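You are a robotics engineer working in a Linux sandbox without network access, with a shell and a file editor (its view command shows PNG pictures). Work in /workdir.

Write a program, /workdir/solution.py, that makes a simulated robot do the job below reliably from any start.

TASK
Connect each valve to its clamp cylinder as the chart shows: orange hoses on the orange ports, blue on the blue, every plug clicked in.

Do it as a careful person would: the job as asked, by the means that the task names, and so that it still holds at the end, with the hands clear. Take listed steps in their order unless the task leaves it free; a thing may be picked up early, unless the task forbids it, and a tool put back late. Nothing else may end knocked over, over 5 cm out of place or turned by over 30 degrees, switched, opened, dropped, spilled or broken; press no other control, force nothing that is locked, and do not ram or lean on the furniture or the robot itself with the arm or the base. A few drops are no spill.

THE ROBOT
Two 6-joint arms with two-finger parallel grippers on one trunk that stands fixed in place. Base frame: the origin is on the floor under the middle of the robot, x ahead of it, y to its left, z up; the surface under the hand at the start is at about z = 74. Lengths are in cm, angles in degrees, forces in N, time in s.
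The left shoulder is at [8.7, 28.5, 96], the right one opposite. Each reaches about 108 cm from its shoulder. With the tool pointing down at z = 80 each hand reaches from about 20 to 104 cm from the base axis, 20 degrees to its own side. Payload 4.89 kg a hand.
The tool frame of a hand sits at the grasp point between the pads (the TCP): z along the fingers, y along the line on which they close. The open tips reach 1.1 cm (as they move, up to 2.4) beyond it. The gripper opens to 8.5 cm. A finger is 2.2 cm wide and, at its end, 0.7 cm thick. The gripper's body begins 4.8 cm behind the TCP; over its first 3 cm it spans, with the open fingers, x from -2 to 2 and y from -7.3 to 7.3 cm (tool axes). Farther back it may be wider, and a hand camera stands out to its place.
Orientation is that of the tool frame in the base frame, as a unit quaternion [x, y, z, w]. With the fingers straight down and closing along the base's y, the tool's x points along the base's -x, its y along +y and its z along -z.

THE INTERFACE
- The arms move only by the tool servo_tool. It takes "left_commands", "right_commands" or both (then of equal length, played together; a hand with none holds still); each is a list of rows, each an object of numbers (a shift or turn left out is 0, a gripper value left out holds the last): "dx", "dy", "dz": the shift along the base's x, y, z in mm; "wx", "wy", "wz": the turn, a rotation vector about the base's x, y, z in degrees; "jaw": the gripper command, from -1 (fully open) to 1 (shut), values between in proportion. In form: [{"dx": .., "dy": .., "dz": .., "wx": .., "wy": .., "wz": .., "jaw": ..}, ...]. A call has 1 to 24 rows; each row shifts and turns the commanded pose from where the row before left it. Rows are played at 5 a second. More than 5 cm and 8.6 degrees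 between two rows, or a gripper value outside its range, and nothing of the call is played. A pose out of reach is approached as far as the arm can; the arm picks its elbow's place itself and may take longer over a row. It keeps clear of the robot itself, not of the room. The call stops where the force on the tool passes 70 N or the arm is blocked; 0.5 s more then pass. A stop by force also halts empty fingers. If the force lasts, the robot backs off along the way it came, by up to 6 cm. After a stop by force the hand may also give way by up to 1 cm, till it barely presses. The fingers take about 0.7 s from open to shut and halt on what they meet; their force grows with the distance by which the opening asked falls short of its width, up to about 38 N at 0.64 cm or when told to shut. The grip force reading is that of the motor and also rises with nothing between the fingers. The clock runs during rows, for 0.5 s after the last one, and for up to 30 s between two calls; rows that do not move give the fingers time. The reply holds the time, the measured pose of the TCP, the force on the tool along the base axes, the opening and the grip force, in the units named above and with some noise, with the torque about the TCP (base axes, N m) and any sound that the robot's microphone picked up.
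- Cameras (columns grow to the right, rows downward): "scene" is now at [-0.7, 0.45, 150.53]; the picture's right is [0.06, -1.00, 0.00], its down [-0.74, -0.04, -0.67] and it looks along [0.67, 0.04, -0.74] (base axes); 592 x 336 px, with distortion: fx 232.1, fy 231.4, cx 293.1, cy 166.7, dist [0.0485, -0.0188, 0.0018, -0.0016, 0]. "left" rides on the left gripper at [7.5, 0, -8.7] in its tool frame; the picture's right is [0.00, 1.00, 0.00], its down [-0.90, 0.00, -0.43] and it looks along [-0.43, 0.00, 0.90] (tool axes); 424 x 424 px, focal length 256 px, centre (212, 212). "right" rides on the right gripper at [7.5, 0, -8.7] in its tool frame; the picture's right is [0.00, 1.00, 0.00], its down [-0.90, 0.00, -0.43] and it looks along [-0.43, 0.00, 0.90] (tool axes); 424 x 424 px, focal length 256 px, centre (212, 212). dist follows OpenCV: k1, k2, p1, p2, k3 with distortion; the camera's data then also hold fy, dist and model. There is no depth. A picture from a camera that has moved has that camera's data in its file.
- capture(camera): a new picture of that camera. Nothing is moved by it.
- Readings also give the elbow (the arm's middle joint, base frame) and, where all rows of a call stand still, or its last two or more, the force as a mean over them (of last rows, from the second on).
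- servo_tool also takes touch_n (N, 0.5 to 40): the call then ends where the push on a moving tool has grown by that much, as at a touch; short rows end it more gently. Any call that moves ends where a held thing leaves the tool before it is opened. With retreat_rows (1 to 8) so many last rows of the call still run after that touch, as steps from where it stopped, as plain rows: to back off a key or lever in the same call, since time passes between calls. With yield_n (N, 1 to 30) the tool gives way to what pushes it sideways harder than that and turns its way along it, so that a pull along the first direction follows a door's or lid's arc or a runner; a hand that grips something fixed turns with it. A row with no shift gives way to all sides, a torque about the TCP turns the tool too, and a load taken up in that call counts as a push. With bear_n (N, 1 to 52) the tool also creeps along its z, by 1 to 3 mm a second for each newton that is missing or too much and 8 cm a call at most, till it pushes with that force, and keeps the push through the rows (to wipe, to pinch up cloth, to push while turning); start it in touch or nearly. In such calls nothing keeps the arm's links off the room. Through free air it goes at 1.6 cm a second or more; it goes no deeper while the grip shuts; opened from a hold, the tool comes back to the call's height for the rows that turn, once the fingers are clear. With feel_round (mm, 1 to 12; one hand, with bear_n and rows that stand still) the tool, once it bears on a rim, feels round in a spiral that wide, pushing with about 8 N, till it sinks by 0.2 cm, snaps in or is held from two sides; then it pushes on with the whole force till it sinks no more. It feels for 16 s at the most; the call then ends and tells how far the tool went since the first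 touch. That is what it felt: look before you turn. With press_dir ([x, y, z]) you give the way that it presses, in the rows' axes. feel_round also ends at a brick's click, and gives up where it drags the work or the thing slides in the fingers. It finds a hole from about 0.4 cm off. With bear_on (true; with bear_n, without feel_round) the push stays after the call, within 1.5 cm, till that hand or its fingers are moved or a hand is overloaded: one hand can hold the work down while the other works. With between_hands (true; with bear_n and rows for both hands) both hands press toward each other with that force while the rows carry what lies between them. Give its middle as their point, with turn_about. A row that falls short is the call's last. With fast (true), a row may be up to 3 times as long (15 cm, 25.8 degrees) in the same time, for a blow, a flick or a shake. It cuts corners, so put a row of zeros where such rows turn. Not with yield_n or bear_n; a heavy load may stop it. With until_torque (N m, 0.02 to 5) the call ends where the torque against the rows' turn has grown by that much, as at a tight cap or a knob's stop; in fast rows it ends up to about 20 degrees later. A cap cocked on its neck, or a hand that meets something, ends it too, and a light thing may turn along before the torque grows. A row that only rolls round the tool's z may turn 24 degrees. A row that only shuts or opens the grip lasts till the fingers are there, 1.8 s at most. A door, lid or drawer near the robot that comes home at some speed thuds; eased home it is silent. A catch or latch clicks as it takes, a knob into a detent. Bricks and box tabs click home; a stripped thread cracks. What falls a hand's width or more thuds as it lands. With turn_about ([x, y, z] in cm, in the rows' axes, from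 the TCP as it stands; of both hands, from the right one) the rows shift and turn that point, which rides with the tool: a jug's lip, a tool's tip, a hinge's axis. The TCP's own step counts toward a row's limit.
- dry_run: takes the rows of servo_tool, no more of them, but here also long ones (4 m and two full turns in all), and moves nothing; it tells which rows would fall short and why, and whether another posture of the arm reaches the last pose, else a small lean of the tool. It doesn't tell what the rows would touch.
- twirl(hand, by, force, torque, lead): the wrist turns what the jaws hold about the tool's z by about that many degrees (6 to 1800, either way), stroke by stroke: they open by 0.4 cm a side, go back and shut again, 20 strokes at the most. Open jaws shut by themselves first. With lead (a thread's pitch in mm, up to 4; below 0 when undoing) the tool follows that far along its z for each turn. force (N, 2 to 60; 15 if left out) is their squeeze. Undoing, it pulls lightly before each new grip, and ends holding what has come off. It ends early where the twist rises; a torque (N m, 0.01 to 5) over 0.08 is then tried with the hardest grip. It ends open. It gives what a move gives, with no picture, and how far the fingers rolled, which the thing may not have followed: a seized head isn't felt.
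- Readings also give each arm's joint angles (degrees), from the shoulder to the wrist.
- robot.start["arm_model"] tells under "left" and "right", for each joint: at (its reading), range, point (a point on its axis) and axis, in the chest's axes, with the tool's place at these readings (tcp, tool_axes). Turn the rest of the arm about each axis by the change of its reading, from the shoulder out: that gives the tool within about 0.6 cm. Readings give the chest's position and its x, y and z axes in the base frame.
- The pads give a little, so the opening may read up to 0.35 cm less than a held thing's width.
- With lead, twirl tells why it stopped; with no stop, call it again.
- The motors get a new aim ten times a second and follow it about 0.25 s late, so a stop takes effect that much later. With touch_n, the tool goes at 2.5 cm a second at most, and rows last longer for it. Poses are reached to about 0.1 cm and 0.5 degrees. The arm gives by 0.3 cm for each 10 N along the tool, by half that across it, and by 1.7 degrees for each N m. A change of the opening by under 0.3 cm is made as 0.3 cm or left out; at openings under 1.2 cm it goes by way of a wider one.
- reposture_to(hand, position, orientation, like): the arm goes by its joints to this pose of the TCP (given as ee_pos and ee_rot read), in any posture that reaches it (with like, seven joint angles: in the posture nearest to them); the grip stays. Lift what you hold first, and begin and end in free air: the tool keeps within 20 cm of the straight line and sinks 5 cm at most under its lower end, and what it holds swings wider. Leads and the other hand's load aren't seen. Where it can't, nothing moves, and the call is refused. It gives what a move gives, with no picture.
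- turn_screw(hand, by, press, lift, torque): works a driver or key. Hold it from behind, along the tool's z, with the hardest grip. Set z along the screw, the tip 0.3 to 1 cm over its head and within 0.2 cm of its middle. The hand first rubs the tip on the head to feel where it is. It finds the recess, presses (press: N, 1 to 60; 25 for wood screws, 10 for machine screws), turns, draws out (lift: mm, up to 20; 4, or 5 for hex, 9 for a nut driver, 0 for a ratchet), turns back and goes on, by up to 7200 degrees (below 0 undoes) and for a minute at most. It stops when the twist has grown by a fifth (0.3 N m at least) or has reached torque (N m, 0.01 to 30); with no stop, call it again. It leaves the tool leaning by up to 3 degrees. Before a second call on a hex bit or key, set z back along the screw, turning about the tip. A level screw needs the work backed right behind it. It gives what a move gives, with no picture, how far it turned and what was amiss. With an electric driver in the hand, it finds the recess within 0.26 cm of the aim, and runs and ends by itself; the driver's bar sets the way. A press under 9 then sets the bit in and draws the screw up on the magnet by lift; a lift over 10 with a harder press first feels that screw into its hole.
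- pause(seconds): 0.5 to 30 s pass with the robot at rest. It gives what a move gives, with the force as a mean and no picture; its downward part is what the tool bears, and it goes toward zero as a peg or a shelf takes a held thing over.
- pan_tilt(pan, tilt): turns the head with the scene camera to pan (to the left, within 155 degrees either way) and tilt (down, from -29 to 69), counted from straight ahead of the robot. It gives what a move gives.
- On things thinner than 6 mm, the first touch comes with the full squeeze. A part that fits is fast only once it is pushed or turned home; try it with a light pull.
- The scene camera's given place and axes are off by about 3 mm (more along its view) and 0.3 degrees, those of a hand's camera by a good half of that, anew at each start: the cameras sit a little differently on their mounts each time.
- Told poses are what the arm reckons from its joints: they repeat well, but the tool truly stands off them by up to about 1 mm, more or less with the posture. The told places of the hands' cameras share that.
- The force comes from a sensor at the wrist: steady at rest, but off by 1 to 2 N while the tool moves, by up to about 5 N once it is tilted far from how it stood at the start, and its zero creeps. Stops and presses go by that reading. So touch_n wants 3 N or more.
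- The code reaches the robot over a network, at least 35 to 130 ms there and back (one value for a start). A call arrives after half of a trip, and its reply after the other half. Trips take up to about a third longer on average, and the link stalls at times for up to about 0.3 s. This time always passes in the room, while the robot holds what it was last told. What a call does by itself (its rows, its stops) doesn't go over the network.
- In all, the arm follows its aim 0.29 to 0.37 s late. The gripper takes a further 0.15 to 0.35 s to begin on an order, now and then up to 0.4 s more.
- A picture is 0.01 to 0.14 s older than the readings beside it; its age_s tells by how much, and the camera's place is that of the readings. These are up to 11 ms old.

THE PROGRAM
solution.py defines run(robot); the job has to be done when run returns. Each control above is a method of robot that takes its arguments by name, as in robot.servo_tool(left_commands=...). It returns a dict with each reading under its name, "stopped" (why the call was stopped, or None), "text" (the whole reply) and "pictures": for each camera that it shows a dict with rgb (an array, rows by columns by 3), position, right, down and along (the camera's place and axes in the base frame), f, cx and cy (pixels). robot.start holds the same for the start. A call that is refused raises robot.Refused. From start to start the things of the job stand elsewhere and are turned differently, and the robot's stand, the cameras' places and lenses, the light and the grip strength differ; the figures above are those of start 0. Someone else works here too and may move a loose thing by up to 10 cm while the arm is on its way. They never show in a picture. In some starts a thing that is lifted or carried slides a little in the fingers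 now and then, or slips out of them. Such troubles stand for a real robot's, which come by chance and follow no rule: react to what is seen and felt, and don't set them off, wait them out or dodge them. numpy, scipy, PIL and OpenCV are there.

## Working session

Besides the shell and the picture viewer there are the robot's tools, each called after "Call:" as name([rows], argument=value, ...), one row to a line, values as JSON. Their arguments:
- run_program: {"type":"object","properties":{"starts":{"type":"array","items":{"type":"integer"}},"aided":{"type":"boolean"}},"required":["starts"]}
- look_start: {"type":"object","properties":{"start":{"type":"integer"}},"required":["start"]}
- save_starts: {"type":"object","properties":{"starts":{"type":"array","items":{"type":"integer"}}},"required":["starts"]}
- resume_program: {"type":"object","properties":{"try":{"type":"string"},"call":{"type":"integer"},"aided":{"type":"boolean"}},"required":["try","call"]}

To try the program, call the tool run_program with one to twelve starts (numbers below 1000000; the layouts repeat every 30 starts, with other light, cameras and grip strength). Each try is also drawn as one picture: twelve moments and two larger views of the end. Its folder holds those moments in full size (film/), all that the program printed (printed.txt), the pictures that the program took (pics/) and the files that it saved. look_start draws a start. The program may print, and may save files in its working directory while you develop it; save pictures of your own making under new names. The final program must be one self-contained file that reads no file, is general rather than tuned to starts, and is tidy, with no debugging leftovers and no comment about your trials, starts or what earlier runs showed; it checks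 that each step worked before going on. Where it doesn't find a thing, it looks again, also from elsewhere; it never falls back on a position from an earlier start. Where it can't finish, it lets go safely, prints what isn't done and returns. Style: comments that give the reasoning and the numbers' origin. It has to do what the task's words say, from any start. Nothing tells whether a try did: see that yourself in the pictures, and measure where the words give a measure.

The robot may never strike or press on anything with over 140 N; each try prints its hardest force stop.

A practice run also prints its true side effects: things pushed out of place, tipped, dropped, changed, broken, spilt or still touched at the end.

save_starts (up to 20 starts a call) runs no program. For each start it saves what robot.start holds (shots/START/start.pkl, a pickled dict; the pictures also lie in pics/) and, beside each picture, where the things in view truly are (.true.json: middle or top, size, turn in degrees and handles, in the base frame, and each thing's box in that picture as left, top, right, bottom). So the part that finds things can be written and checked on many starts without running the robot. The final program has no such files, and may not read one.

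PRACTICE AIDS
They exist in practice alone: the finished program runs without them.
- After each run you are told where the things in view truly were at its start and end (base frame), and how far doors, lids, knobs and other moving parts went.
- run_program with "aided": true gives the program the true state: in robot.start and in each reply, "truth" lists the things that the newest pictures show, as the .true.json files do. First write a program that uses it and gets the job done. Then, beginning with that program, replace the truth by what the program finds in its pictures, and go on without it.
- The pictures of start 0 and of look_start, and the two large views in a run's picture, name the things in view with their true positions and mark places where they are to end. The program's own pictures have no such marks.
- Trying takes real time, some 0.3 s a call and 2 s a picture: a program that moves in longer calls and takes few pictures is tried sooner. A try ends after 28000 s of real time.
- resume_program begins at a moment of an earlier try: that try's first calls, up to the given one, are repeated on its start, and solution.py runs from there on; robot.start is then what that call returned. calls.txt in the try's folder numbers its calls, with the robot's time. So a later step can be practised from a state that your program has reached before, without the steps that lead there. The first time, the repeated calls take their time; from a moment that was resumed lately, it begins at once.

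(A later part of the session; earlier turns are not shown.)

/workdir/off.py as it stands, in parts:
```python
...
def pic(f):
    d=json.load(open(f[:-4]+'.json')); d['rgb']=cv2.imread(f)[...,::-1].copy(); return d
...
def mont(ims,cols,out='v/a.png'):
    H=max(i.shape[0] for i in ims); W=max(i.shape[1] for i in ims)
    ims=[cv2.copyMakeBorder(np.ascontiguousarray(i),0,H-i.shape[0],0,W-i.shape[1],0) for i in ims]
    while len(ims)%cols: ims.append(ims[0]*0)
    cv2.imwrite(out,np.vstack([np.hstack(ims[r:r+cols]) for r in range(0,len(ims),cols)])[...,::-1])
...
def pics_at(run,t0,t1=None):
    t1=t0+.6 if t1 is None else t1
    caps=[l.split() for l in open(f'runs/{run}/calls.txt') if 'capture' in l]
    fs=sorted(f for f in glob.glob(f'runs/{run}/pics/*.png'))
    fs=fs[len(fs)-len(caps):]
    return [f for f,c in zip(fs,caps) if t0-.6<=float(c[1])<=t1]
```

```bash
cd /workdir && sed -n 290,570p src/g_job.py
```

```text
        left, right = (grips[hand].carried_by(poses[hand]).tip * (1, 1, 0) for hand in self.hands)
        return {hand: upright(grips[hand], (left + right) / 2 + 7.5 * hand.side * unit(left - right) + ARCH_TOP * UP,
                              lean_of(poses[hand])) for hand in self.hands}

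    def ways_in(self, ends, grips):
        """The hands' poses over the arches, where they turn in, and over the ports."""
        return [{hand: upright(grip, self.room.way_in(ends[hand])[stage], self.room.yaw + ends[hand].lean)
                 for hand, grip in grips.items()} for stage in range(3)]

    def plan_hand_over(self, holder):
        """Settles where the hose is to go. Gives a layout, the moves that lead to it, and the free plug's place."""
        taker, hang = self.other(holder), holder.hang
        now = {hand: self.pose(hand) for hand in self.hands}
        grips, fresh = {hand: hand.grip for hand in self.hands}, dict.fromkeys(self.hands, HANGING_GRIP)
        tried = [layout.taker_lean for layout in self.tried_layouts if layout]
        options = [(cost + layout.cost + 2 * tried.count(layout.taker_lean), ends, layout)
                   for cost, hose, ends in self.destinations() if hose % 2 == self.colour
                   for layout in self.layouts(holder, holder.turn, ends)]
        for _, ends, layout in sorted(options, key=lambda option: option[0]):
            for rise, x, y in product((0, 5), (FRONT, FRONT + 4, FRONT - 4), (0, 6, -6)):
                # However the hose hangs, its free plug is taken at the usual height.
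                height = CARRY + rise + USUAL_HANG.centre[2] - hang.centre[2]
                tip = self.room.at(x, y, height) - hang.centre[0] / 2 * toward(layout.bearing)
                free, side = hang.carried_by(Pose(standing(tip).centre, yawed(layout.bearing))), toward(layout.taker_lean)
                held, taking = upright(holder.grip, tip, layout.holder_lean), pose_for(HANGING_GRIP, free, side)
                if taker.grip is None:
                    moves, leaving = [{holder: held, taker: now[taker]}], now[taker]
                else:
                    there = {holder: held, taker: pose_for(taker.grip, free, side)}
                    moves, leaving = [self.spread(there, grips), there], there[taker].backed(8)
                taken = {holder: upright(HANGING_GRIP, tip, layout.holder_lean), taker: taking}
                onward = [taken, self.spread(taken, fresh), self.ways_in(ends, fresh)[0]]
                if (self.room.can_go({holder: [held], taker: [leaving, taking.backed(12), taking]})
                        and all(self.room.can_go({hand: [poses[hand] for poses in route] for hand in self.hands})
                                for route in ([now] + moves, onward))):
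                    self.ends = ends
                    return layout, moves, free
        raise Trouble("there is no room to hand the hose over")

    def find_hang(self, holder):
        """A hose that has kinked or twisted hangs its own way: it is held high and looked at from three sides."""
        taker, views = self.other(holder), []
        self.move({holder: upright(holder.grip, self.room.at(FRONT, 6 * holder.side, AIRING), 90 * holder.side)}, step=3.0)
        held = self.held(holder)
        for azimuth in 90 * taker.side + np.array([0, -20, 20]):
            # From level with the held plug, all that hangs lower is in the free half of the picture.
            pose = camera_pose(held.centre + 34 * toward(azimuth), azimuth, 58)
            if self.can_reach(taker, self.pose(taker), pose):
                self.move({taker: pose})
                views.append(self.look(taker))
        self.go_home([taker])
        for plug in plugs_in_space(views, self.colour, held.centre - 10 * UP):
            offset = plug.centre - held.centre
            # One that has stuck beside the holder's fingers can't be taken.
            if np.linalg.norm(offset) > 6 and np.linalg.norm(offset[:2]) < 16 and plug.centre[2] > TABLE + 3:
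                bearing = azimuth_of(offset)
                holder.turn = lean_of(self.pose(holder)) - bearing
                holder.hang = plug.seen_from(Pose(held.centre, yawed(bearing)))
                return True
        return False

    def hand_over(self, holder):
        """The other hand takes the plug that hangs free. If it holds that plug badly, it first lets go of it."""
        taker = self.other(holder)
        if len(self.tried_layouts) > 3 or not (holder.hang or self.find_hang(holder)):
            return self.free_hands()
        self.tried_layouts.append(None)
        layout, moves, free = self.plan_hand_over(holder)
        self.tried_layouts[-1] = layout
        for goals in moves:
            self.move(goals)
        if taker.grip is not None:
            self.let_go([taker], 4.0)
        try:
            self.take(taker, free, 6.0, HANGING_GRIP, toward(layout.taker_lean), (0, 0, -5), 4.0)
        except NotSeen:
            holder.hang = None
            raise
        taker.turn, taker.sure = layout.taker_lean - layout.bearing - 180, True
        self.tried_layouts = []

    # ------------------------------------------------------------ onto the ports
    def press(self, hand, rows, **options):
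        """Plays rows that press down; tells whether the plug has clicked. Unless they are stopped, the
        arm stays sprung, and the 0.33 mm by which it has given for each newton are taken back."""
        if not self.play({hand: rows}, **options):
            self.play({hand: [{"dz": 0.33 * float(self.reading(hand, "wrist_force")[2])}]})
        return self.heard("snap", "click")

    def push_home(self, hand, port):
        """Feels for the hole with a push that can't shift the plug in the pads, which hold from 30 N up.
        The tip stops level with the port's top on the rim, and 0.6 lower at the seal. The click then
        takes about 22 N, and hoses that lean on the gripper up to 6 N more. A plug that jams, as it
        may if it stands a little askew, is rocked about its tip by 3 degrees each way under that push."""
        if self.press(hand, [{"dz": -1.7}] * 20, touch_n=19):
            return True
        if self.held(hand).tip[2] > port[2] - 0.25:
            return False
        rocking = [{axis: turn} for axis in ("wx", "wy") for turn in (1.5, 1.5, -1.5, -1.5, -1.5, -1.5, 1.5, 1.5)]
        return self.press(hand, [{"dz": -1.7}] * 24, touch_n=30) or self.press(
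            hand, rocking, bear_n=31, press_dir=[0, 0, -1], turn_about=(self.pose(hand).R @ hand.grip.tip).tolist())

    def lift_out(self, hand, port):
        """Straight up, till the tip is clear of the port. A latched or jammed plug springs the arm first."""
        for _ in range(3):
            if self.held(hand).tip[2] < port[2] + 0.5:
                self.move_toward({hand: self.pose(hand).shifted((port[2] + 1 - self.held(hand).tip[2]) * UP)}, step=0.5)

    def find_port(self, hand, index):
        """The port as this hand's camera sees it from close by. The same camera has measured the
        plug, so that its errors, and the arm's, fall out."""
        rig, seen = fit_rig(self.look(hand), self.room.rig, 0.2, 0.05, (5, 3, 2))
        return (rig if seen[index] > 0.3 else self.room.rig).place(PORTS[index])

    def plug_in(self, hand, end, port):
        lean = self.room.yaw + end.lean
        self.heard("snap", "click")
        for along, across in PROBES:
            aim = port + along * toward(lean) + across * toward(lean + 90)
            self.move({hand: upright(hand.grip, aim + 0.5 * UP, lean)}, step=1.0)
            if self.push_home(hand, port):
                return self.room.seated.add(end.port)
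            self.lift_out(hand, port)
        # Either the plug has shifted in the fingers or a hose is in the way; the next try allows for both.
        hand.sure = False
        self.failed_ends.append((hand, end))
        raise Trouble("the plug did not click in")

    def connect(self):
        grips = {hand: hand.grip for hand in self.hands}
        high, entry, over = self.ways_in(self.ends, grips)
        self.at_ports, self.inspected = True, False
        try:
            self.move(self.spread({hand: self.pose(hand) for hand in self.hands}, grips))
            self.move(high)
            self.move(entry, step=2.5)
            if any(end.run for end in self.ends.values()):
                self.move(over, step=1.5)
        except Blocked:
            self.failed_ends += self.ends.items()
            raise
        ports = {hand: self.find_port(hand, end.port) for hand, end in self.ends.items()}
        # The shallower grip is the likelier to need changing, which is easier while no plug is in.
        for hand in sorted(self.hands, key=lambda hand: hand.grip.centre[0]):
            self.plug_in(hand, self.ends[hand], ports[hand])
        self.tried_grasps, self.failed_ends, self.at_ports = [], [], False
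        self.let_go(self.hands, 2.7)
        self.go_home(self.hands)

    # ------------------------------------------------------------ checking and mending
    def inspect(self):
        """Looks at the rig from one side after another, till every plug that has clicked in has been
        seen in its place. Any other has been pulled out again."""
        unseen = set(self.room.seated)
        for hand, azimuths in ((self.left, (160, 130, 95, 180)), (self.right, (200, 230, 265, 185))):
            for azimuth in azimuths:
                pose = camera_pose(self.room.at(-8, 0, TABLE + 33) + 23 * toward(self.room.yaw + azimuth),
                                   self.room.yaw + azimuth, 26)
                if unseen and self.can_reach(hand, self.pose(hand), pose):
                    self.move({hand: pose})
                    view = self.look(hand)
                    unseen = {port for port in unseen if not shows_seated(view, port % 2, self.room.port(port))}
            self.go_home([hand])
        self.room.seated -= unseen
        self.inspected = True

    def unplug(self, port):
        """Takes hold of a hose by the plug that is still in, coming in the way a gripper leaves."""
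        ways = [(cost, hand, end) for hand in self.hands for end, cost
                in zip(self.order.ends[hand, port], self.order.costs(hand, port, self.done(), self.failed_ends))]
        _, hand, end = min(ways, key=lambda way: way[0])
        self.failed_ends.append((hand, end))
        pose = upright(HANGING_GRIP, self.room.way_in(end)[-1], self.room.yaw + end.lean)
        self.move({hand: pose.backed(24)}, jaw=3.2)
        self.move({hand: pose.backed(5)}, step=2.0)
        self.move({hand: pose}, step=0.4, touch_n=12)
        self.shut(hand)
        hand.grip, hand.hang, hand.sure = HANGING_GRIP, None, True
        self.colour, self.ends, self.tried_layouts, self.at_ports = port % 2, {hand: end}, [], True
        self.recover()

    def recover(self):
        """Brings the hands to where a next step can begin: empty ones home, the others clear of the rig."""
        # A hose that has left one hand but is fast at that end can't be carried off by the other.
        tied = self.at_ports and any(hand.grip is None and end.port in self.room.seated for hand, end in self.ends.items())
        empty = [hand for hand in self.hands
                 if (hand.grip is None or tied) and np.linalg.norm(self.pose(hand).p - self.home(hand).p) > 2]
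        if empty:
            self.let_go(empty, 3.2)
            self.go_home(empty)
        if self.at_ports and self.holders():
            self.leave_ports(self.holders())
        self.at_ports = False

    def leave_ports(self, holders):
        """Pulls out what has been plugged in and goes back the way it came."""
        for hand in holders:
            self.lift_out(hand, self.room.port(self.ends[hand].port))
            self.room.seated.discard(self.ends[hand].port)
        for goals in self.ways_in(self.ends, {hand: hand.grip for hand in holders})[::-1]:
            if any(goal.p[2] > self.pose(hand).p[2] for hand, goal in goals.items()):
                self.move_toward(goals, step=2.0)
        if len(holders) == 1:
            # The free plug hangs lower and has to clear the arches too.
            self.move_toward({holders[0]: self.pose(holders[0]).shifted(14 * UP)}, step=2.0)
            self.move({holders[0]: self.front(holders[0], holders[0].grip, ARCH_TOP + 14)}, step=3.0)
        elif all(hand.sure for hand in holders):
            self.left.sure = False       # handing over anew also plans the way anew

    def free_hands(self):
        """Lays down the hose in hand."""
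        holders = self.holders()
        if len(holders) == 2:
            for z in (ARCH_TOP, TABLE + 1.5):
                self.move({hand: upright(hand.grip, self.room.at(FRONT, 9 * hand.side, z), 90 * hand.side)
                           for hand in holders})
            self.let_go(holders, 4.0)
            self.go_home(holders)
        elif holders:
            self.set_down(holders[0])

    # ------------------------------------------------------------ step by step
    def step(self):
        holders, done = self.holders(), self.done()
        unsure = [hand for hand in holders if not hand.sure]
        half_on = self.room.seated.difference(*(self.order.ports[hose] for hose in done))
        if len(holders) == 1:
            self.hand_over(holders[0])
        elif unsure:
            self.hand_over(self.other(unsure[0]))
        elif holders:
            self.connect()
        elif self.heard("pop") or len(done) == 8:
            self.inspect()
        elif half_on:
            self.unplug(min(half_on))
        else:
            self.pick()

    def work(self):
        """Each step is chosen from what the hands hold and what is on the rig, so after any trouble the
        job goes on from there. Steps that end well but lead nowhere are counted too."""
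        most, troubles, steps, orderly = 0, 0, 0, True
        while not (len(self.done()) == 8 and self.inspected and orderly) and troubles < PATIENCE and steps < 4 * PATIENCE:
            try:
                if orderly:
                    self.step()
                else:
                    self.recover()
                orderly = True
            except Trouble as trouble:
                print(f"Trouble: {trouble}")
                troubles, orderly = troubles + 1, False
            steps += 1
            if len(self.done()) > most:
                most, troubles, steps = len(self.done()), 0, 0


def run(robot):
    job = Job(robot)
    try:
        job.find_rig()
        job.find_links()
    except Trouble as trouble:
        print(f"No hose is connected: {trouble}")
        return
    job.work()
    try:
        job.recover()
        job.free_hands()
    except Trouble as trouble:
        print(f"Trouble: {trouble}")
        for hand in job.hands:
            hand.grip = None
        job.open_to(job.hands, 4.0)
    missing = [f"{COLOUR_NAMES[valve % 2]} V{valve // 2 + 1} to C{cylinder // 2 - 3}"
               for valve, cylinder in job.order.ports if valve not in job.done()]
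    print("Not connected: " + ", ".join(missing) if missing else "All eight hoses are on, every plug clicked in.")
```

```bash
cd /workdir && for s in 29 9 27 16 7 12 25 15 2 11 20 22; do echo "== $s"; grep -E "TROUBLE|INSPECT|find_hang|set_down|unplug|free_hands|Traceback" runs/025_start$s/log.txt | sed "s/  */ /g" | cut -c1-170; tail -1 runs/025_start$s/log.txt | cut -c1-60; done
```

```text
== 29
 76.4 TROUBLE in take : the plug is not where it should be
 110.3 find_hang True Plug[ 7.32 -0. -9.39][-0.19 0.01 -0.98] turn -86 true plugs rel [-0. 0.2 0.1] [ 7.3 -0.5 -9.3]
 732.1 TROUBLE in take : the plug is not where it should be
 751.4 find_hang False None turn -90 true plugs rel [ 17.2 1.9 -29.4] [ 17.3 17.9 -29.3]
 751.4 free_hands 
 751.4 set_down 
 882.1 INSPECT unseen set()
 882.1 free_hands 
 882.1 free_hands 
== 9
 149.6 TROUBLE in plug_in : the plug did not click in
 548.8 TROUBLE in plug_in : the plug did not click in
 850.4 TROUBLE in plug_in : the plug did not click in
1023.9 INSPECT unseen set()
1023.9 free_hands 
1023.9 free_hands 
== 27
 501.4 TROUBLE in take : the plug is not where it should be
 541.3 find_hang True Plug[ 7.88 -0. -10.61][-0.18 0.03 -0.98] turn -227 true plugs rel [ 17.2 1.9 -29.4] [ 17.2 17.9 -29.3]
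 793.9 TROUBLE in take : the plug is not where it should be
 836.0 find_hang False None turn 90 true plugs rel [ 17.2 5.9 -29.3] [ 17.2 -10.1 -29.4]
 836.0 free_hands 
 836.0 set_down 
 994.2 INSPECT unseen set()
 994.2 free_hands 
 994.2 free_hands 
== 16
 770.0 INSPECT unseen set()
 770.0 free_hands 
 770.0 free_hands 
== 7
 702.8 INSPECT unseen set()
 702.8 free_hands 
 702.8 free_hands 
== 12
 474.5 TROUBLE in take : the plug is not where it should be
 512.1 find_hang True Plug[ 7.61 0. -9.29][-0.16 0.06 -0.99] turn 264 true plugs rel [ 17.3 6.2 -29.4] [ 33. -3.9 -29.4]
 804.7 INSPECT unseen set()
 804.7 free_hands 
 804.7 free_hands 
== 25
 696.8 INSPECT unseen set()
 696.8 free_hands 
 696.8 free_hands 
== 15
 222.5 TROUBLE in take : a move ended early: out of reach
 487.9 TROUBLE in take : a move ended early: out of reach
 619.8 TROUBLE in take : the plug is not where it should be
 661.2 find_hang True Plug[ 7.77 0. -9.55][-0.14 0.11 -0.98] turn 253 true plugs rel [ 23.9 5.9 -29.3] [ 23.9 -10. -29.4]
 741.3 TROUBLE in take : a move ended early: out of reach
 764.2 TROUBLE in take : a move ended early: out of reach
 787.3 TROUBLE in take : a move ended early: out of reach
 854.6 TROUBLE in take : a move ended early: out of reach
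1049.6 INSPECT unseen set()
1049.6 free_hands 
1049.6 free_hands 
== 2
 79.6 TROUBLE in take : the plug is not where it should be
 117.6 find_hang True Plug[ 8.7 0. -13.02][ 0.01 -0.03 -1. ] turn -266 true plugs rel [-0. -0.2 -0.2] [ -8.6 0.7 -13. ]
 797.1 INSPECT unseen set()
 797.1 free_hands 
 797.1 free_hands 
== 11
 581.6 TROUBLE in take : the plug is not where it should be
 619.1 find_hang True Plug[ 7.63 0. -9.56][-0.19 -0.02 -0.98] turn -100 true plugs rel [ 0. -0.1 -0. ] [ 7.5 1.5 -9.5]
 719.9 TROUBLE in take : the plug is not where it should be
 757.1 find_hang True Plug[ 7.57 -0. -9.65][-0.18 -0.02 -0.98] turn -96 true plugs rel [ 17.2 -6. -29.4] [ 17.3 17.9 -29.3]
 858.3 INSPECT unseen set()
 858.3 free_hands 
 858.3 free_hands 
== 20
 585.8 TROUBLE in take : the plug is not where it should be
 622.9 find_hang True Plug[ 7.71 -0. -9.74][-0.17 -0.05 -0.98] turn -265 true plugs rel [-0.1 -0.1 0. ] [-7.5 0.6 -9.7]
 867.5 INSPECT unseen set()
 867.5 free_hands 
 867.5 free_hands 
== 22
 623.6 TROUBLE in plug_in : the plug did not click in
 759.2 TROUBLE in plug_in : the plug did not click in
 780.9 TROUBLE in take : the plug is not where it should be
 818.3 find_hang True Plug[ 4.22 -0. -4.42][-0.25 0.12 -0.96] turn 63 true plugs rel [ 17.3 18.1 -29.4] [ 0.3 28.4 -34.6]
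 916.1 TROUBLE in take : the plug is not where it should be
 957.4 find_hang True Plug[ 8.78 0. -14.16][-0.19 -0.09 -0.98] turn 216 true plugs rel [ 0. -0.1 0.2] [ -5.1 -6.9 -14. ]
1070.0 TROUBLE in take : the plug is not where it should be
1132.0 TROUBLE in take : the plug is not where it should be
1193.7 TROUBLE in take : the plug is not where it should be
1256.5 TROUBLE in take : the plug is not where it should be
1321.2 TROUBLE in take : the plug is not where it should be
1391.8 TROUBLE in take : the plug is not where it should be
1407.2 Traceback (most recent call last):
```

```bash
cd /workdir && ./lf 025_start22 560 1140 210
```

```text
 562.4 left t19} | r13 touch | F [-0.9 0.8 4.3] tip [-15.84 -12.09 -0.49]
 565.4 left t30} | r12 touch | F [-1.3 1.3 3.8] tip [-15.7 -12.23 -0.56]
 569.3 left wig | None | F [ 1.3 1. 30.1] tip [-15.62 -12.22 -0.61]
 577.6 left t19} | r14 touch | F [-1.6 -0.1 4.1] tip [-15.58 -11.9 -0.65]
 580.8 left t30} | r13 touch | F [-0.9 0.1 4.3] tip [-15.29 -12.09 -0.81]
 584.8 left wig | None | F [ 4.1 -4.4 27.6] tip [-14.91 -12.35 -1.27]
 594.4 left t19} | r17 touch | F [-4.1 -0.1 3.1] tip [-16.32 -11.82 -1.24]
 598.5 left t30} | r18 touch | F [0.2 0.1 4.2] tip [-15.91 -11.85 -2.17]
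 602.5 left wig | None | F [ 1.5 0.2 29.3] tip [-15.85 -11.86 -2.18]
 613.2 left t19} | r20 touch | F [-1.3 0.6 4.3] tip [-15.29 -12.2 -1.8 ]
 616.1 left t30} | r12 touch | F [-1.4 0.1 4.5] tip [-15.3 -12.2 -1.81]
 620.1 left wig | None | F [-9.9 7.4 27.7] tip [-15.46 -12.14 -1.98]
 623.6 TROUBLE in plug_in : the plug did not click in
 623.6 recover 
 631.0 hand_over 
 631.0 -> ((270,180,135,0.14),[2],Plug[43.17 -0.09 86. ][ 0.16 -0. -0.99])
 635.5 let_go 
 647.8 left t5} | None | F [-3.1 0.5 3.7] tcp [45.96 -1.57 91.16]
 649.4 grip left Plug[-0.11 0. 1.6 ][0.64 0. 0.77] gap 1.64 34N off [ 3.86 -2.31 4.31] axis [ 0.3 -0.03 -0.95]
 649.4 connect 
 659.1 hover left F [0.5 0.4 2.4]
 659.1 hover right F [-0.2 -0.4 3.3]
 659.1 plug_in left (15,195,0) port off [-0.02 0.01 -0.11]
 664.0 left t19} | r13 touch | F [0.4 0.6 3.4] tip [-15.73 -11.97 -0.45]
 666.8 left t30} | r11 touch | F [0.5 1.5 5.6] tip [-15.74 -11.98 -0.44]
 670.7 left wig | None | F [-3.2 6. 29.8] tip [-15.73 -12. -0.45]
 677.6 left t19} | r13 touch | F [0. 1.3 3.5] tip [-15.92 -12.11 -0.46]
 680.5 left t30} | r11 touch | F [0.7 1.2 4.7] tip [-15.92 -12.11 -0.46]
 684.4 left wig | None | F [-1.8 5.6 31.4] tip [-15.91 -12.11 -0.45]
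 691.5 left t19} | r13 touch | F [0.2 1.3 3.4] tip [-15.44 -11.94 -0.46]
 694.3 left t30} | r11 touch | F [0.6 1.5 4.8] tip [-15.45 -11.95 -0.46]
 698.2 left wig | None | F [-1.8 6.6 29.1] tip [-15.41 -11.97 -0.45]
 705.1 left t19} | r13 touch | F [0.3 1.1 3.5] tip [-15.64 -12.22 -0.45]
 708.0 left t30} | r11 touch | F [0.5 1.7 5.3] tip [-15.65 -12.22 -0.45]
 711.9 left wig | None | F [-0.8 2.9 29.1] tip [-15.64 -12.24 -0.45]
 720.0 left t19} | r13 touch | F [0.3 0.5 3.3] tip [-15.76 -11.78 -0.47]
 722.7 left t30} | r11 touch | F [0.8 1.8 5.5] tip [-15.76 -11.79 -0.47]
 726.7 left wig | None | F [-3.8 4.5 29. ] tip [-15.76 -11.83 -0.47]
 734.9 left t19} | r13 touch | F [0.6 1.3 3.6] tip [-16.16 -12.18 -0.46]
 737.7 left t30} | r12 touch | F [0.4 1.2 4.1] tip [-16.15 -12.19 -0.46]
 741.8 left wig | None | F [-0.9 3.3 30.4] tip [-16.1 -12.25 -0.48]
 749.9 left t19} | r13 touch | F [0.2 1.2 3. ] tip [-15.21 -11.92 -0.48]
 752.6 left t30} | r11 touch | F [-1.2 1. 4.5] tip [-15.22 -11.92 -0.48]
 756.5 left wig | None | F [-1.1 3.4 29.6] tip [-15.18 -11.92 -0.47]
 759.2 TROUBLE in plug_in : the plug did not click in
 759.2 recover 
 766.6 hand_over 
 766.6 -> ((270,180,90,0.13),[2],Plug[43.17 -0.09 86. ][ 0.16 -0. -0.99])
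 772.9 let_go 
 780.9 TROUBLE in take : the plug is not where it should be
 780.9 recover 
 780.9 let_go 
 794.4 hand_over 
 818.3 find_hang True Plug[ 4.22 -0. -4.42][-0.25 0.12 -0.96] turn 63 true plugs rel [ 17.3 18.1 -29.4] [ 0.3 28.4 -34.6]
 818.3 -> ((243.23,180,135,0.07),[1],Plug[44.8 -6.09 86. ][ 0.25 -0.12 -0.96])
 835.1 left t5} | None | F [-3.9 0.6 3.9] tcp [43.74 -5.28 86.95]
 836.7 grip left Plug[-0.09 -0. 1.56][ 0.64 -0. 0.77] gap 1.64 34N off [-0.05 -0.07 0.14] axis [ 0.25 -0.12 -0.96]
 836.7 connect 
 845.6 hover left F [-2.6 1. 2.8]
 845.6 hover right F [-1.5 -0.2 3.5]
 845.6 plug_in left (15,135,4) port off [-0.07 0.02 -0.15]
 850.9 left t19} | r15 touch | F [-1.6 2.5 4.1] tip [-15.72 -11.83 -1.05]
 854.3 left t30} | r14 touch | snap F [-2.5 3.2 6.2] tip [-15.66 -11.88 -1.47]
 854.3 SEAT left slant40 [-0.01 -0.15 -1.32]
 854.3 plug_in right (5,285,4) port off [0.01 0.14 0.01]
 859.3 right t19} | r15 touch | F [-0.9 -2.1 4.1] tip [ 0.05 -5.5 -0.86]
 862.0 right t30} | r11 touch | snap F [ 1.3 0.5 -1.8] tip [ 0.02 -5.42 -1.41]
 862.0 SEAT right slant40 [ 0.06 -0.01 -1.42]
 862.0 let_go 
 879.1 pick 
 879.1 search 
 879.1 -> Pick(6.7,Loose(Plug[57.02 20.57 74.79][ 0.38 -0.93 -0.01],0,side1,w0,x1),left,Grasp(0.0,slant36,[-0.57 0. 1.89],3.1))
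 887.2 left t5} | None | F [-3.3 0.8 3.7] tcp [56.69 21.74 76.61]
 888.6 grip left Plug[-0.62 0. 1.9 ][ 0.59 -0. 0.81] gap 1.64 34N off [0.11 0.15 0.16] axis [ 0.4 -0.92 -0.04]
 901.4 hand_over 
 901.4 -> ((45,315,315,1.66),[1],Plug[49.56 -8.75 86. ][-0.11 0.11 -0.99])
 916.1 TROUBLE in take : the plug is not where it should be
 916.1 recover 
 916.1 let_go 
 931.6 hand_over 
 957.4 find_hang True Plug[ 8.78 0. -14.16][-0.19 -0.09 -0.98] turn 216 true plugs rel [ 0. -0.1 0.2] [ -5.1 -6.9 -14. ]
 957.4 -> ((125.64,270,270,0.09),[1],Plug[46.92 -4.49 86. ][-0.09 0.19 -0.98])
 975.4 right t5} | None | F [-0.6 0.2 4.9] tcp [46.96 -5.67 86.95]
 976.9 grip right Plug[-0.12 -0. 1.56][ 0.65 -0. 0.76] gap 1.64 34N off [-0.02 0.07 0.01] axis [-0.07 0.15 -0.99]
 976.9 connect 
 986.5 hover left F [-2.7 0.3 3.7]
 986.5 hover right F [-0.4 0.3 3.8]
 986.5 plug_in left (10,180,4) port off [-0.06 0.07 -0.21]
 992.0 left t19} | r16 touch | F [-1. 0.4 -0.2] tip [-9.15 4.1 -1.34]
 995.3 left t30} | r14 touch | snap F [-1.1 1.7 3.8] tip [-9.12 4.09 -1.65]
 995.3 SEAT left slant36 [-0.03 -0.02 -1.44]
 995.3 plug_in right (6,270,0) port off [-0.01 0.12 -0.01]
1000.6 right t19} | r16 touch | F [-0.7 1.4 5.2] tip [ 0.01 -9.21 -1.07]
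1003.8 right t30} | r13 touch | snap F [-0.7 1.7 7.4] tip [-0.01 -9.15 -1.48]
1003.8 SEAT right slant40 [-0.03 -0. -1.47]
1003.8 let_go 
1019.5 pick 
1019.5 search 
1063.3 -> Pick(38.8,Loose(Plug[61.55 33.4 74.82][-1. 0.07 0.02],1,side-1,w1,x0),left,Grasp(37.9,slant36,[-0.57 0. 1.89],2.1))
1070.0 TROUBLE in take : the plug is not where it should be
1070.0 recover 
1070.0 let_go 
1073.8 BLOCKED {'left': [3.3, -0.2, 2.2]} time_s: 1073.8 left_ee_pos: [72.38, 25.71, 83.95] left_ee_rot: [0.032, 0.888, 0.014, -0.459] left_wrist_force: [0.0, -0.4, -2.1] left_torque: [0.07, 0.24, -0.01] left_f
1075.0 BLOCKED {'left': [0.1, 0.0, 13.5]} time_s: 1075.0 left_ee_pos: [72.28, 25.71, 85.47] left_ee_rot: [0.032, 0.889, 0.014, -0.457] left_wrist_force: [0.8, -0.4, -2.3] left_torque: [0.06, 0.32, -0.02] left_f
1079.5 pick 
1079.5 search 
1123.4 -> Pick(13.3,Loose(Plug[62.62 32.99 74.81][ 0.84 -0.54 0.02],1,side1,w0,x0),left,Grasp(7.9,slant70,[-1.13 -0. 1.6 ],2.1))
1132.0 TROUBLE in take : the plug is not where it should be
1132.0 recover 
1132.0 let_go 
```

```bash
cd /workdir && grep -B4 -A1 BLOCKED runs/025_start15/log.txt | sed "s/  */ /g" | cut -c1-420
```

```text
 212.9 pick 
 212.9 search 
 212.9 -> Pick(0.1,Loose(Plug[39.95 10.01 74.79][ 0.52 -0.85 -0.01],1,side1,w1,x0),right,Grasp(0.0,slant36,[-0.57 0. 1.89],3.2))
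 212.9 take 
 222.5 BLOCKED {'right': [-1.6, 3.3, -1.0]} time_s: 222.5 left_ee_pos: [57.85, 39.15, 101.87] left_ee_rot: [-0.689, 0.69, -0.154, -0.157] left_wrist_force: [-0.2, -0.2, 0.8] left_torque: [0.12, -0.09, 0.05] left_finger_gap: 8.53 left_grip_force: 0.1 left_joint angles: [-23.0, 5.2, 0.0, 103.7, 98.1, 66.9, 64.7] left_elbow: [9.81, 42.9, 138.3] right_ee_pos: [31.05, 10.37, 8
 222.5 TROUBLE in take : a move ended early: out of reach
 222.5 recover 
 222.5 let_go 
 224.6 BLOCKED {'right': [-1.1, 2.8, 2.3]} time_s: 224.6 left_ee_pos: [57.87, 39.13, 101.87] left_ee_rot: [-0.689, 0.69, -0.154, -0.157] left_wrist_force: [0.2, -0.3, 0.8] left_torque: [0.13, -0.04, 0.03] left_finger_gap: 8.53 left_grip_force: 0.0 left_joint angles: [-23.0, 5.2, 0.0, 103.7, 98.1, 66.9, 64.7] left_elbow: [9.81, 42.9, 138.3] right_ee_pos: [31.08, 10.48, 83
 225.5 BLOCKED {'right': [-1.1, 3.0, 2.5]} time_s: 225.5 left_ee_pos: [57.87, 39.13, 101.87] left_ee_rot: [-0.689, 0.69, -0.154, -0.157] left_wrist_force: [0.2, -0.1, 0.8] left_torque: [0.11, -0.04, 0.03] left_finger_gap: 8.53 left_grip_force: 0.0 left_joint angles: [-23.0, 5.2, 0.0, 103.7, 98.1, 66.9, 64.7] left_elbow: [9.81, 42.9, 138.3] right_ee_pos: [31.08, 10.48, 83
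 236.3 pick 
--
 478.4 pick 
 478.4 search 
 478.4 -> Pick(0.1,Loose(Plug[39.94 10.04 74.79][ 0.52 -0.85 -0.01],1,side1,w1,x0),right,Grasp(0.0,slant36,[-0.57 0. 1.89],3.2))
 478.4 take 
 487.9 BLOCKED {'right': [-1.5, 3.3, -1.0]} time_s: 487.9 left_ee_pos: [57.84, 39.11, 101.87] left_ee_rot: [-0.689, 0.691, -0.156, -0.155] left_wrist_force: [-0.4, 0.1, 1.2] left_torque: [0.11, -0.09, 0.04] left_finger_gap: 8.53 left_grip_force: 0.2 left_joint angles: [-23.1, 5.1, 0.0, 104.0, 98.5, 66.7, 64.6] left_elbow: [9.69, 42.82, 138.28] right_ee_pos: [31.0, 10.39, 
 487.9 TROUBLE in take : a move ended early: out of reach
 487.9 recover 
 487.9 let_go 
 489.8 BLOCKED {'right': [-1.1, 3.0, 2.5]} time_s: 489.8 left_ee_pos: [57.85, 39.11, 101.86] left_ee_rot: [-0.689, 0.691, -0.156, -0.156] left_wrist_force: [-0.1, 0.2, 1.3] left_torque: [0.11, -0.05, 0.01] left_finger_gap: 8.53 left_grip_force: 0.0 left_joint angles: [-23.1, 5.1, 0.0, 104.0, 98.5, 66.7, 64.6] left_elbow: [9.69, 42.82, 138.28] right_ee_pos: [31.01, 10.37,
 490.8 BLOCKED {'right': [-1.1, 3.0, 2.5]} time_s: 490.8 left_ee_pos: [57.85, 39.11, 101.86] left_ee_rot: [-0.689, 0.69, -0.156, -0.155] left_wrist_force: [-0.3, 0.1, 1.1] left_torque: [0.11, -0.08, 0.02] left_finger_gap: 8.53 left_grip_force: 0.1 left_joint angles: [-23.1, 5.1, 0.0, 104.0, 98.5, 66.7, 64.6] left_elbow: [9.69, 42.82, 138.28] right_ee_pos: [31.01, 10.37, 
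 501.6 pick 
--
 731.9 pick 
 731.9 search 
 731.9 -> Pick(0.2,Loose(Plug[39.96 10.03 74.8 ][ 0.53 -0.85 -0.01],1,side1,w1,x0),right,Grasp(0.0,slant36,[-0.57 0. 1.89],3.2))
 731.9 take 
 741.3 BLOCKED {'right': [-1.5, 3.5, -1.0]} time_s: 741.3 left_ee_pos: [57.87, 39.14, 101.92] left_ee_rot: [-0.688, 0.692, -0.154, -0.154] left_wrist_force: [-0.5, 0.9, 1.2] left_torque: [-0.03, -0.08, 0.05] left_finger_gap: 8.53 left_grip_force: 0.1 left_joint angles: [-23.0, 5.1, 0.0, 103.8, 98.5, 67.0, 64.7] left_elbow: [9.71, 42.8, 138.3] right_ee_pos: [31.01, 10.09, 
 741.3 TROUBLE in take : a move ended early: out of reach
 741.3 recover 
 741.3 let_go 
 743.2 BLOCKED {'right': [-1.1, 3.0, 2.5]} time_s: 743.2 left_ee_pos: [57.88, 39.13, 101.93] left_ee_rot: [-0.688, 0.692, -0.154, -0.154] left_wrist_force: [-0.2, 0.4, 1.0] left_torque: [0.02, -0.06, 0.03] left_finger_gap: 8.53 left_grip_force: 0.0 left_joint angles: [-23.0, 5.1, 0.0, 103.8, 98.5, 67.0, 64.7] left_elbow: [9.71, 42.8, 138.3] right_ee_pos: [31.02, 10.09, 8
 744.1 BLOCKED {'right': [-1.1, 3.0, 2.5]} time_s: 744.1 left_ee_pos: [57.88, 39.13, 101.93] left_ee_rot: [-0.688, 0.692, -0.154, -0.154] left_wrist_force: [-0.5, 0.7, 1.0] left_torque: [-0.01, -0.09, 0.05] left_finger_gap: 8.53 left_grip_force: 0.1 left_joint angles: [-23.0, 5.1, 0.0, 103.8, 98.5, 67.0, 64.7] left_elbow: [9.71, 42.8, 138.3] right_ee_pos: [31.01, 10.09, 
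 755.0 pick 
 755.0 search 
 755.0 -> Pick(3.0,Loose(Plug[36.1 7.53 74.79][ 0.53 -0.85 -0.01],1,side-1,w1,x0),right,Grasp(0.1,slant42,[-0.5 0. 1.97],3.2))
 755.0 take 
 764.2 BLOCKED {'right': [-2.4, 4.4, -1.4]} time_s: 764.2 left_ee_pos: [57.87, 39.13, 101.93] left_ee_rot: [-0.688, 0.692, -0.154, -0.154] left_wrist_force: [-0.1, 0.5, 1.1] left_torque: [0.04, -0.02, 0.03] left_finger_gap: 8.53 left_grip_force: 0.0 left_joint angles: [-23.0, 5.1, 0.0, 103.8, 98.5, 67.0, 64.7] left_elbow: [9.71, 42.8, 138.3] right_ee_pos: [28.18, 6.38, 84
 764.2 TROUBLE in take : a move ended early: out of reach
 764.2 recover 
 764.2 let_go 
 766.3 BLOCKED {'right': [-0.7, 2.6, 2.7]} time_s: 766.3 left_ee_pos: [57.88, 39.12, 101.93] left_ee_rot: [-0.688, 0.692, -0.154, -0.154] left_wrist_force: [-0.5, 0.6, 1.3] left_torque: [0.03, -0.07, 0.05] left_finger_gap: 8.53 left_grip_force: 0.2 left_joint angles: [-23.0, 5.1, 0.0, 103.8, 98.5, 66.9, 64.7] left_elbow: [9.71, 42.8, 138.3] right_ee_pos: [28.12, 6.5, 84.
 767.2 BLOCKED {'right': [-0.8, 2.8, 2.8]} time_s: 767.2 left_ee_pos: [57.88, 39.13, 101.93] left_ee_rot: [-0.688, 0.692, -0.154, -0.154] left_wrist_force: [-0.4, 0.3, 0.8] left_torque: [0.05, -0.06, 0.05] left_finger_gap: 8.53 left_grip_force: 0.0 left_joint angles: [-23.0, 5.1, 0.0, 103.8, 98.5, 67.0, 64.7] left_elbow: [9.71, 42.8, 138.3] right_ee_pos: [28.12, 6.49, 84
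 778.1 pick 
 778.1 search 
 778.1 -> Pick(7.2,Loose(Plug[39.98 10.02 74.79][ 0.52 -0.85 -0.01],1,side1,w1,x0),right,Grasp(0.1,slant42,[-0.5 0. 1.97],3.2))
 778.1 take 
 787.3 BLOCKED {'right': [-1.2, 2.8, -0.8]} time_s: 787.3 left_ee_pos: [57.88, 39.14, 101.93] left_ee_rot: [-0.688, 0.692, -0.154, -0.154] left_wrist_force: [-0.1, 1.2, 1.1] left_torque: [-0.03, -0.04, 0.01] left_finger_gap: 8.53 left_grip_force: 0.2 left_joint angles: [-23.0, 5.1, 0.0, 103.8, 98.5, 66.9, 64.7] left_elbow: [9.71, 42.8, 138.3] right_ee_pos: [30.9, 10.7, 83
 787.3 TROUBLE in take : a move ended early: out of reach
 787.3 recover 
 787.3 let_go 
 789.4 BLOCKED {'right': [-1.0, 2.5, 2.5]} time_s: 789.4 left_ee_pos: [57.88, 39.13, 101.93] left_ee_rot: [-0.688, 0.692, -0.154, -0.154] left_wrist_force: [0.0, 1.1, 1.4] left_torque: [-0.01, -0.02, 0.01] left_finger_gap: 8.53 left_grip_force: 0.0 left_joint angles: [-23.0, 5.1, 0.0, 103.8, 98.5, 67.0, 64.7] left_elbow: [9.71, 42.8, 138.3] right_ee_pos: [30.8, 10.89, 84
 790.3 BLOCKED {'right': [-1.1, 2.7, 2.7]} time_s: 790.3 left_ee_pos: [57.88, 39.13, 101.93] left_ee_rot: [-0.688, 0.692, -0.154, -0.154] left_wrist_force: [0.2, 1.1, 0.8] left_torque: [-0.04, -0.01, 0.01] left_finger_gap: 8.53 left_grip_force: 0.1 left_joint angles: [-23.0, 5.1, 0.0, 103.8, 98.5, 66.9, 64.7] left_elbow: [9.71, 42.8, 138.3] right_ee_pos: [30.81, 10.89, 8
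 801.5 pick 
 801.5 search 
 845.5 -> Pick(9.9,Loose(Plug[36.11 7.56 74.79][ 0.53 -0.85 -0.01],1,side-1,w1,x0),right,Grasp(0.0,slant36,[-0.57 0. 1.89],3.2))
 845.5 take 
 854.6 BLOCKED {'right': [-2.9, 5.2, -1.7]} time_s: 854.6 left_ee_pos: [57.86, 39.16, 101.94] left_ee_rot: [0.691, -0.689, 0.155, 0.152] left_wrist_force: [-0.3, 1.1, 1.1] left_torque: [-0.03, -0.07, 0.04] left_finger_gap: 8.53 left_grip_force: 0.1 left_joint angles: [-23.0, 4.9, 0.0, 104.1, 98.8, 66.9, 65.1] left_elbow: [9.59, 42.79, 138.3] right_ee_pos: [28.47, 5.89, 83
 854.6 TROUBLE in take : a move ended early: out of reach
 854.6 recover 
 854.6 let_go 
 856.5 BLOCKED {'right': [-0.7, 3.0, 2.5]} time_s: 856.5 left_ee_pos: [57.87, 39.15, 101.93] left_ee_rot: [0.691, -0.689, 0.155, 0.152] left_wrist_force: [-0.2, 1.1, 1.4] left_torque: [-0.01, -0.06, 0.03] left_finger_gap: 8.53 left_grip_force: 0.0 left_joint angles: [-23.0, 4.9, 0.0, 104.1, 98.8, 66.9, 65.1] left_elbow: [9.59, 42.79, 138.3] right_ee_pos: [28.46, 5.89, 83
 857.4 BLOCKED {'right': [-0.7, 3.0, 2.5]} time_s: 857.4 left_ee_pos: [57.87, 39.15, 101.93] left_ee_rot: [0.691, -0.689, 0.155, 0.152] left_wrist_force: [-0.2, 1.2, 1.2] left_torque: [-0.05, -0.05, 0.04] left_finger_gap: 8.53 left_grip_force: 0.0 left_joint angles: [-23.0, 4.9, 0.0, 104.0, 98.8, 66.9, 65.1] left_elbow: [9.59, 42.79, 138.3] right_ee_pos: [28.46, 5.88, 83
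 868.2 pick 
```

```bash
cd /workdir && cat off.py; sed -n 1,12p runs/025_start15/calls.txt | cut -c1-200; grep -n -E "^ *[0-9]+.* 22[0-3]\." runs/025_start15/calls.txt | head; grep BLOCKED runs/025_start15/log.txt | head -1 | cut -c1-900; ./lf 025_start22 520 562 200
```

```text
import json,glob,cv2,numpy as np,importlib,sys,os,re
np.set_printoptions(precision=2,suppress=True,linewidth=170)
def pic(f):
    d=json.load(open(f[:-4]+'.json')); d['rgb']=cv2.imread(f)[...,::-1].copy(); return d
def pics(run,cam='*'): return sorted(glob.glob(f'runs/{run}/pics/*_{cam}.png'))
def mont(ims,cols,out='v/a.png'):
    H=max(i.shape[0] for i in ims); W=max(i.shape[1] for i in ims)
    ims=[cv2.copyMakeBorder(np.ascontiguousarray(i),0,H-i.shape[0],0,W-i.shape[1],0) for i in ims]
    while len(ims)%cols: ims.append(ims[0]*0)
    cv2.imwrite(out,np.vstack([np.hstack(ims[r:r+cols]) for r in range(0,len(ims),cols)])[...,::-1])
S=[29,7,16,12,27,9,8,6,3,15,25,10]
RIG=np.round(np.load('rigs.npy')[:,:2]/5)*5
def overlay(so,v,c,q,half=60,k=4):
    m=v.project(q.centre).round().astype(int); im=cv2.getRectSubPix(v.rgb.astype(np.uint8),(2*half+1,2*half+1),(float(m[0]),float(m[1]))); im=cv2.resize(im,None,fx=k,fy=k,interpolation=cv2.INTER_CUBIC)
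    for p in list(v.project(so.sleeve_outline(q,c,v)[1]))+[v.project(q.tip)]:
        cv2.circle(im,tuple(((p-m+half+.5)*k-.5).round().astype(int).tolist()),1,(0,255,0),-1)
    return im
def pics_at(run,t0,t1=None):
    t1=t0+.6 if t1 is None else t1
    caps=[l.split() for l in open(f'runs/{run}/calls.txt') if 'capture' in l]
    fs=sorted(f for f in glob.glob(f'runs/{run}/pics/*.png'))
    fs=fs[len(fs)-len(caps):]
    return [f for f,c in zip(fs,caps) if t0-.6<=float(c[1])<=t1]
1 4.6 s servo_tool
2 7.8 s servo_tool
3 7.8 s capture
4 9.2 s servo_tool
5 12.2 s servo_tool
6 15.3 s servo_tool
7 15.4 s capture
8 21.3 s servo_tool
9 21.4 s capture
10 38.6 s servo_tool
11 38.7 s capture
12 39.1 s capture
98:98 222.5 s servo_tool
99:99 223.4 s servo_tool
 222.5   BLOCKED {'right': [-1.6, 3.3, -1.0]} time_s: 222.5 left_ee_pos: [57.85, 39.15, 101.87] left_ee_rot: [-0.689, 0.69, -0.154, -0.157] left_wrist_force: [-0.2, -0.2, 0.8] left_torque: [0.12, -0.09, 0.05] left_finger_gap: 8.53 left_grip_force: 0.1 left_joint angles: [-23.0, 5.2, 0.0, 103.7, 98.1, 66.9, 64.7] left_elbow: [9.81, 42.9, 138.3] right_ee_pos: [31.05, 10.37, 8
 525.2 left t19} | r16 touch | F [-1.1 1.3 3.2] tip [-15.65 -11.92 -0.98]
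 528.1 left t30} | r12 touch | F [-0.2 0.9 3.4] tip [-15.54 -12. -1.1 ]
 532.1 left wig | None | F [-6. 5.7 29.3] tip [-15.46 -12. -1.31]
 540.6 left t19} | r13 touch | F [-1.4 0.8 4. ] tip [-15.88 -11.87 -0.42]
 546.9 left t19} | r15 touch | F [-2.3 4. 1. ] tip [-15.51 -12.02 -1.16]
 549.9 left t30} | r12 touch | F [-1.3 3.5 3.3] tip [-15.49 -12.03 -1.18]
 553.8 left wig | None | F [-6.3 8.5 29.8] tip [-15.46 -12.02 -1.27]
```

```bash
cd /workdir && cat runs/025_start15/printed.txt | head -30; ls runs/025_start15 | head -20; python3 - <<'E'
import pickle
s=pickle.load(open('shots/15/start.pkl','rb'))
print(s.keys())
print(s['arm_model']['right'])
print(s['chest position'])
E
```

```text
The chart shows V1 to C3, V2 to C1, V3 to C4, V4 to C2
Trouble: a move ended early: out of reach
Trouble: a move ended early: out of reach
Trouble: the plug is not where it should be
Trouble: a move ended early: out of reach
Trouble: a move ended early: out of reach
Trouble: a move ended early: out of reach
Trouble: a move ended early: out of reach
All eight hoses are on, every plug clicked in.
done 8 sounds []
calls.txt
film
film.png
log.txt
pics
printed.txt
solution.py
dict_keys(['stopped', 'text', 'time_s', 'left_ee_pos', 'left_ee_rot', 'left_wrist_force', 'left_torque', 'left_finger_gap', 'left_grip_force', 'left_joint angles', 'left_elbow', 'right_ee_pos', 'right_ee_rot', 'right_wrist_force', 'right_torque', 'right_finger_gap', 'right_grip_force', 'right_joint angles', 'right_elbow', 'chest position', 'chest axes', 'head pan, tilt', 'pictures', 'arm_model'])
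{'at': [2.92, 0.98, 0.0, 102.37, 103.37, 89.99, 2.92], 'range': [[-170.0, 170.0], [-95.0, 112.0], [0.0, 0.0], [2.0, 164.0], [-66.0, 273.0], [-170.0, 170.0], [-175.0, 175.0]], 'point': [[6.0, -42.0, 0.0], [5.3, -28.22, 0.0], [5.3, -28.22, 0.0], [6.69, -41.26, 42.49], [44.78, -39.32, 33.44], [44.13, -26.64, 33.44], [54.12, -26.13, 23.44]], 'axis': [[0.0, 0.0, 1.0], [-0.051, 0.9987, 0.0], [0.0, 0.0, 0.0], [-0.051, 0.9987, 0.0], [0.051, -0.9987, 0.0], [-0.9987, -0.051, -0.0003], [0.0003, 0.0001, -1.0]], 'slides': [False, False, False, False, False, False, False], 'tcp': [54.13, -26.12, 9.24], 'tool_axes': [[-1.0, -0.0001, -0.0003], [-0.0001, 1.0, 0.0001], [0.0003, 0.0001, -1.0]]}
[0.0, 0.0, 95.98]
```

```bash
cd /workdir && ./lf 025_start22 470 526 230; python3 - <<'E'
from off import *
fs=pics_at('025_start22',490,665)
print(fs)
mont([pic(f)['rgb'] for f in fs],4)
E
grep -l dry_run *.py src/*.py
```

```text
 470.1 pick 
 470.1 search 
 470.1 -> Pick(0.2,Loose(Plug[76. 19.78 74.79][-0.49 -0.87 -0.01],1,side1,w1,x0),left,Grasp(0.0,slant36,[-0.57 0. 1.89],3.2))
 478.7 left t5} | None | F [-3. -0.5 0.7] tcp [76.47 20.97 76.53]
 480.1 grip left Plug[-0.54 -0. 1.87][ 0.59 -0. 0.81] gap 1.60 34N off [-0.13 0.18 0.19] axis [-0.51 -0.86 -0.01]
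 490.7 hand_over 
 490.7 -> ((90,360,270,0.16),[1],Plug[50.67 -0.09 86. ][-0.16 0. -0.99])
 508.1 right t5} | None | F [-0.4 -0.5 3.7] tcp [51.45 -3.04 84.49]
 509.6 grip right Plug[-0.06 0. 1.53][ 0.64 -0. 0.77] gap 1.64 34N off [ 0.74 -1.95 -2.67] axis [-0.04 -0.02 -1. ]
 509.6 connect 
 519.7 hover left F [-1.4 0.7 2.3]
 519.7 hover right F [-0.9 0.1 2.8]
 519.7 plug_in left (15,150,0) port off [-0.05 0.04 -0.18]
 525.2 left t19} | r16 touch | F [-1.1 1.3 3.2] tip [-15.65 -11.92 -0.98]
['runs/025_start22/pics/271_right.png', 'runs/025_start22/pics/273_right.png', 'runs/025_start22/pics/281_left.png', 'runs/025_start22/pics/282_right.png', 'runs/025_start22/pics/341_left.png', 'runs/025_start22/pics/343_left.png', 'runs/025_start22/pics/352_left.png', 'runs/025_start22/pics/353_right.png']
e1.py
```

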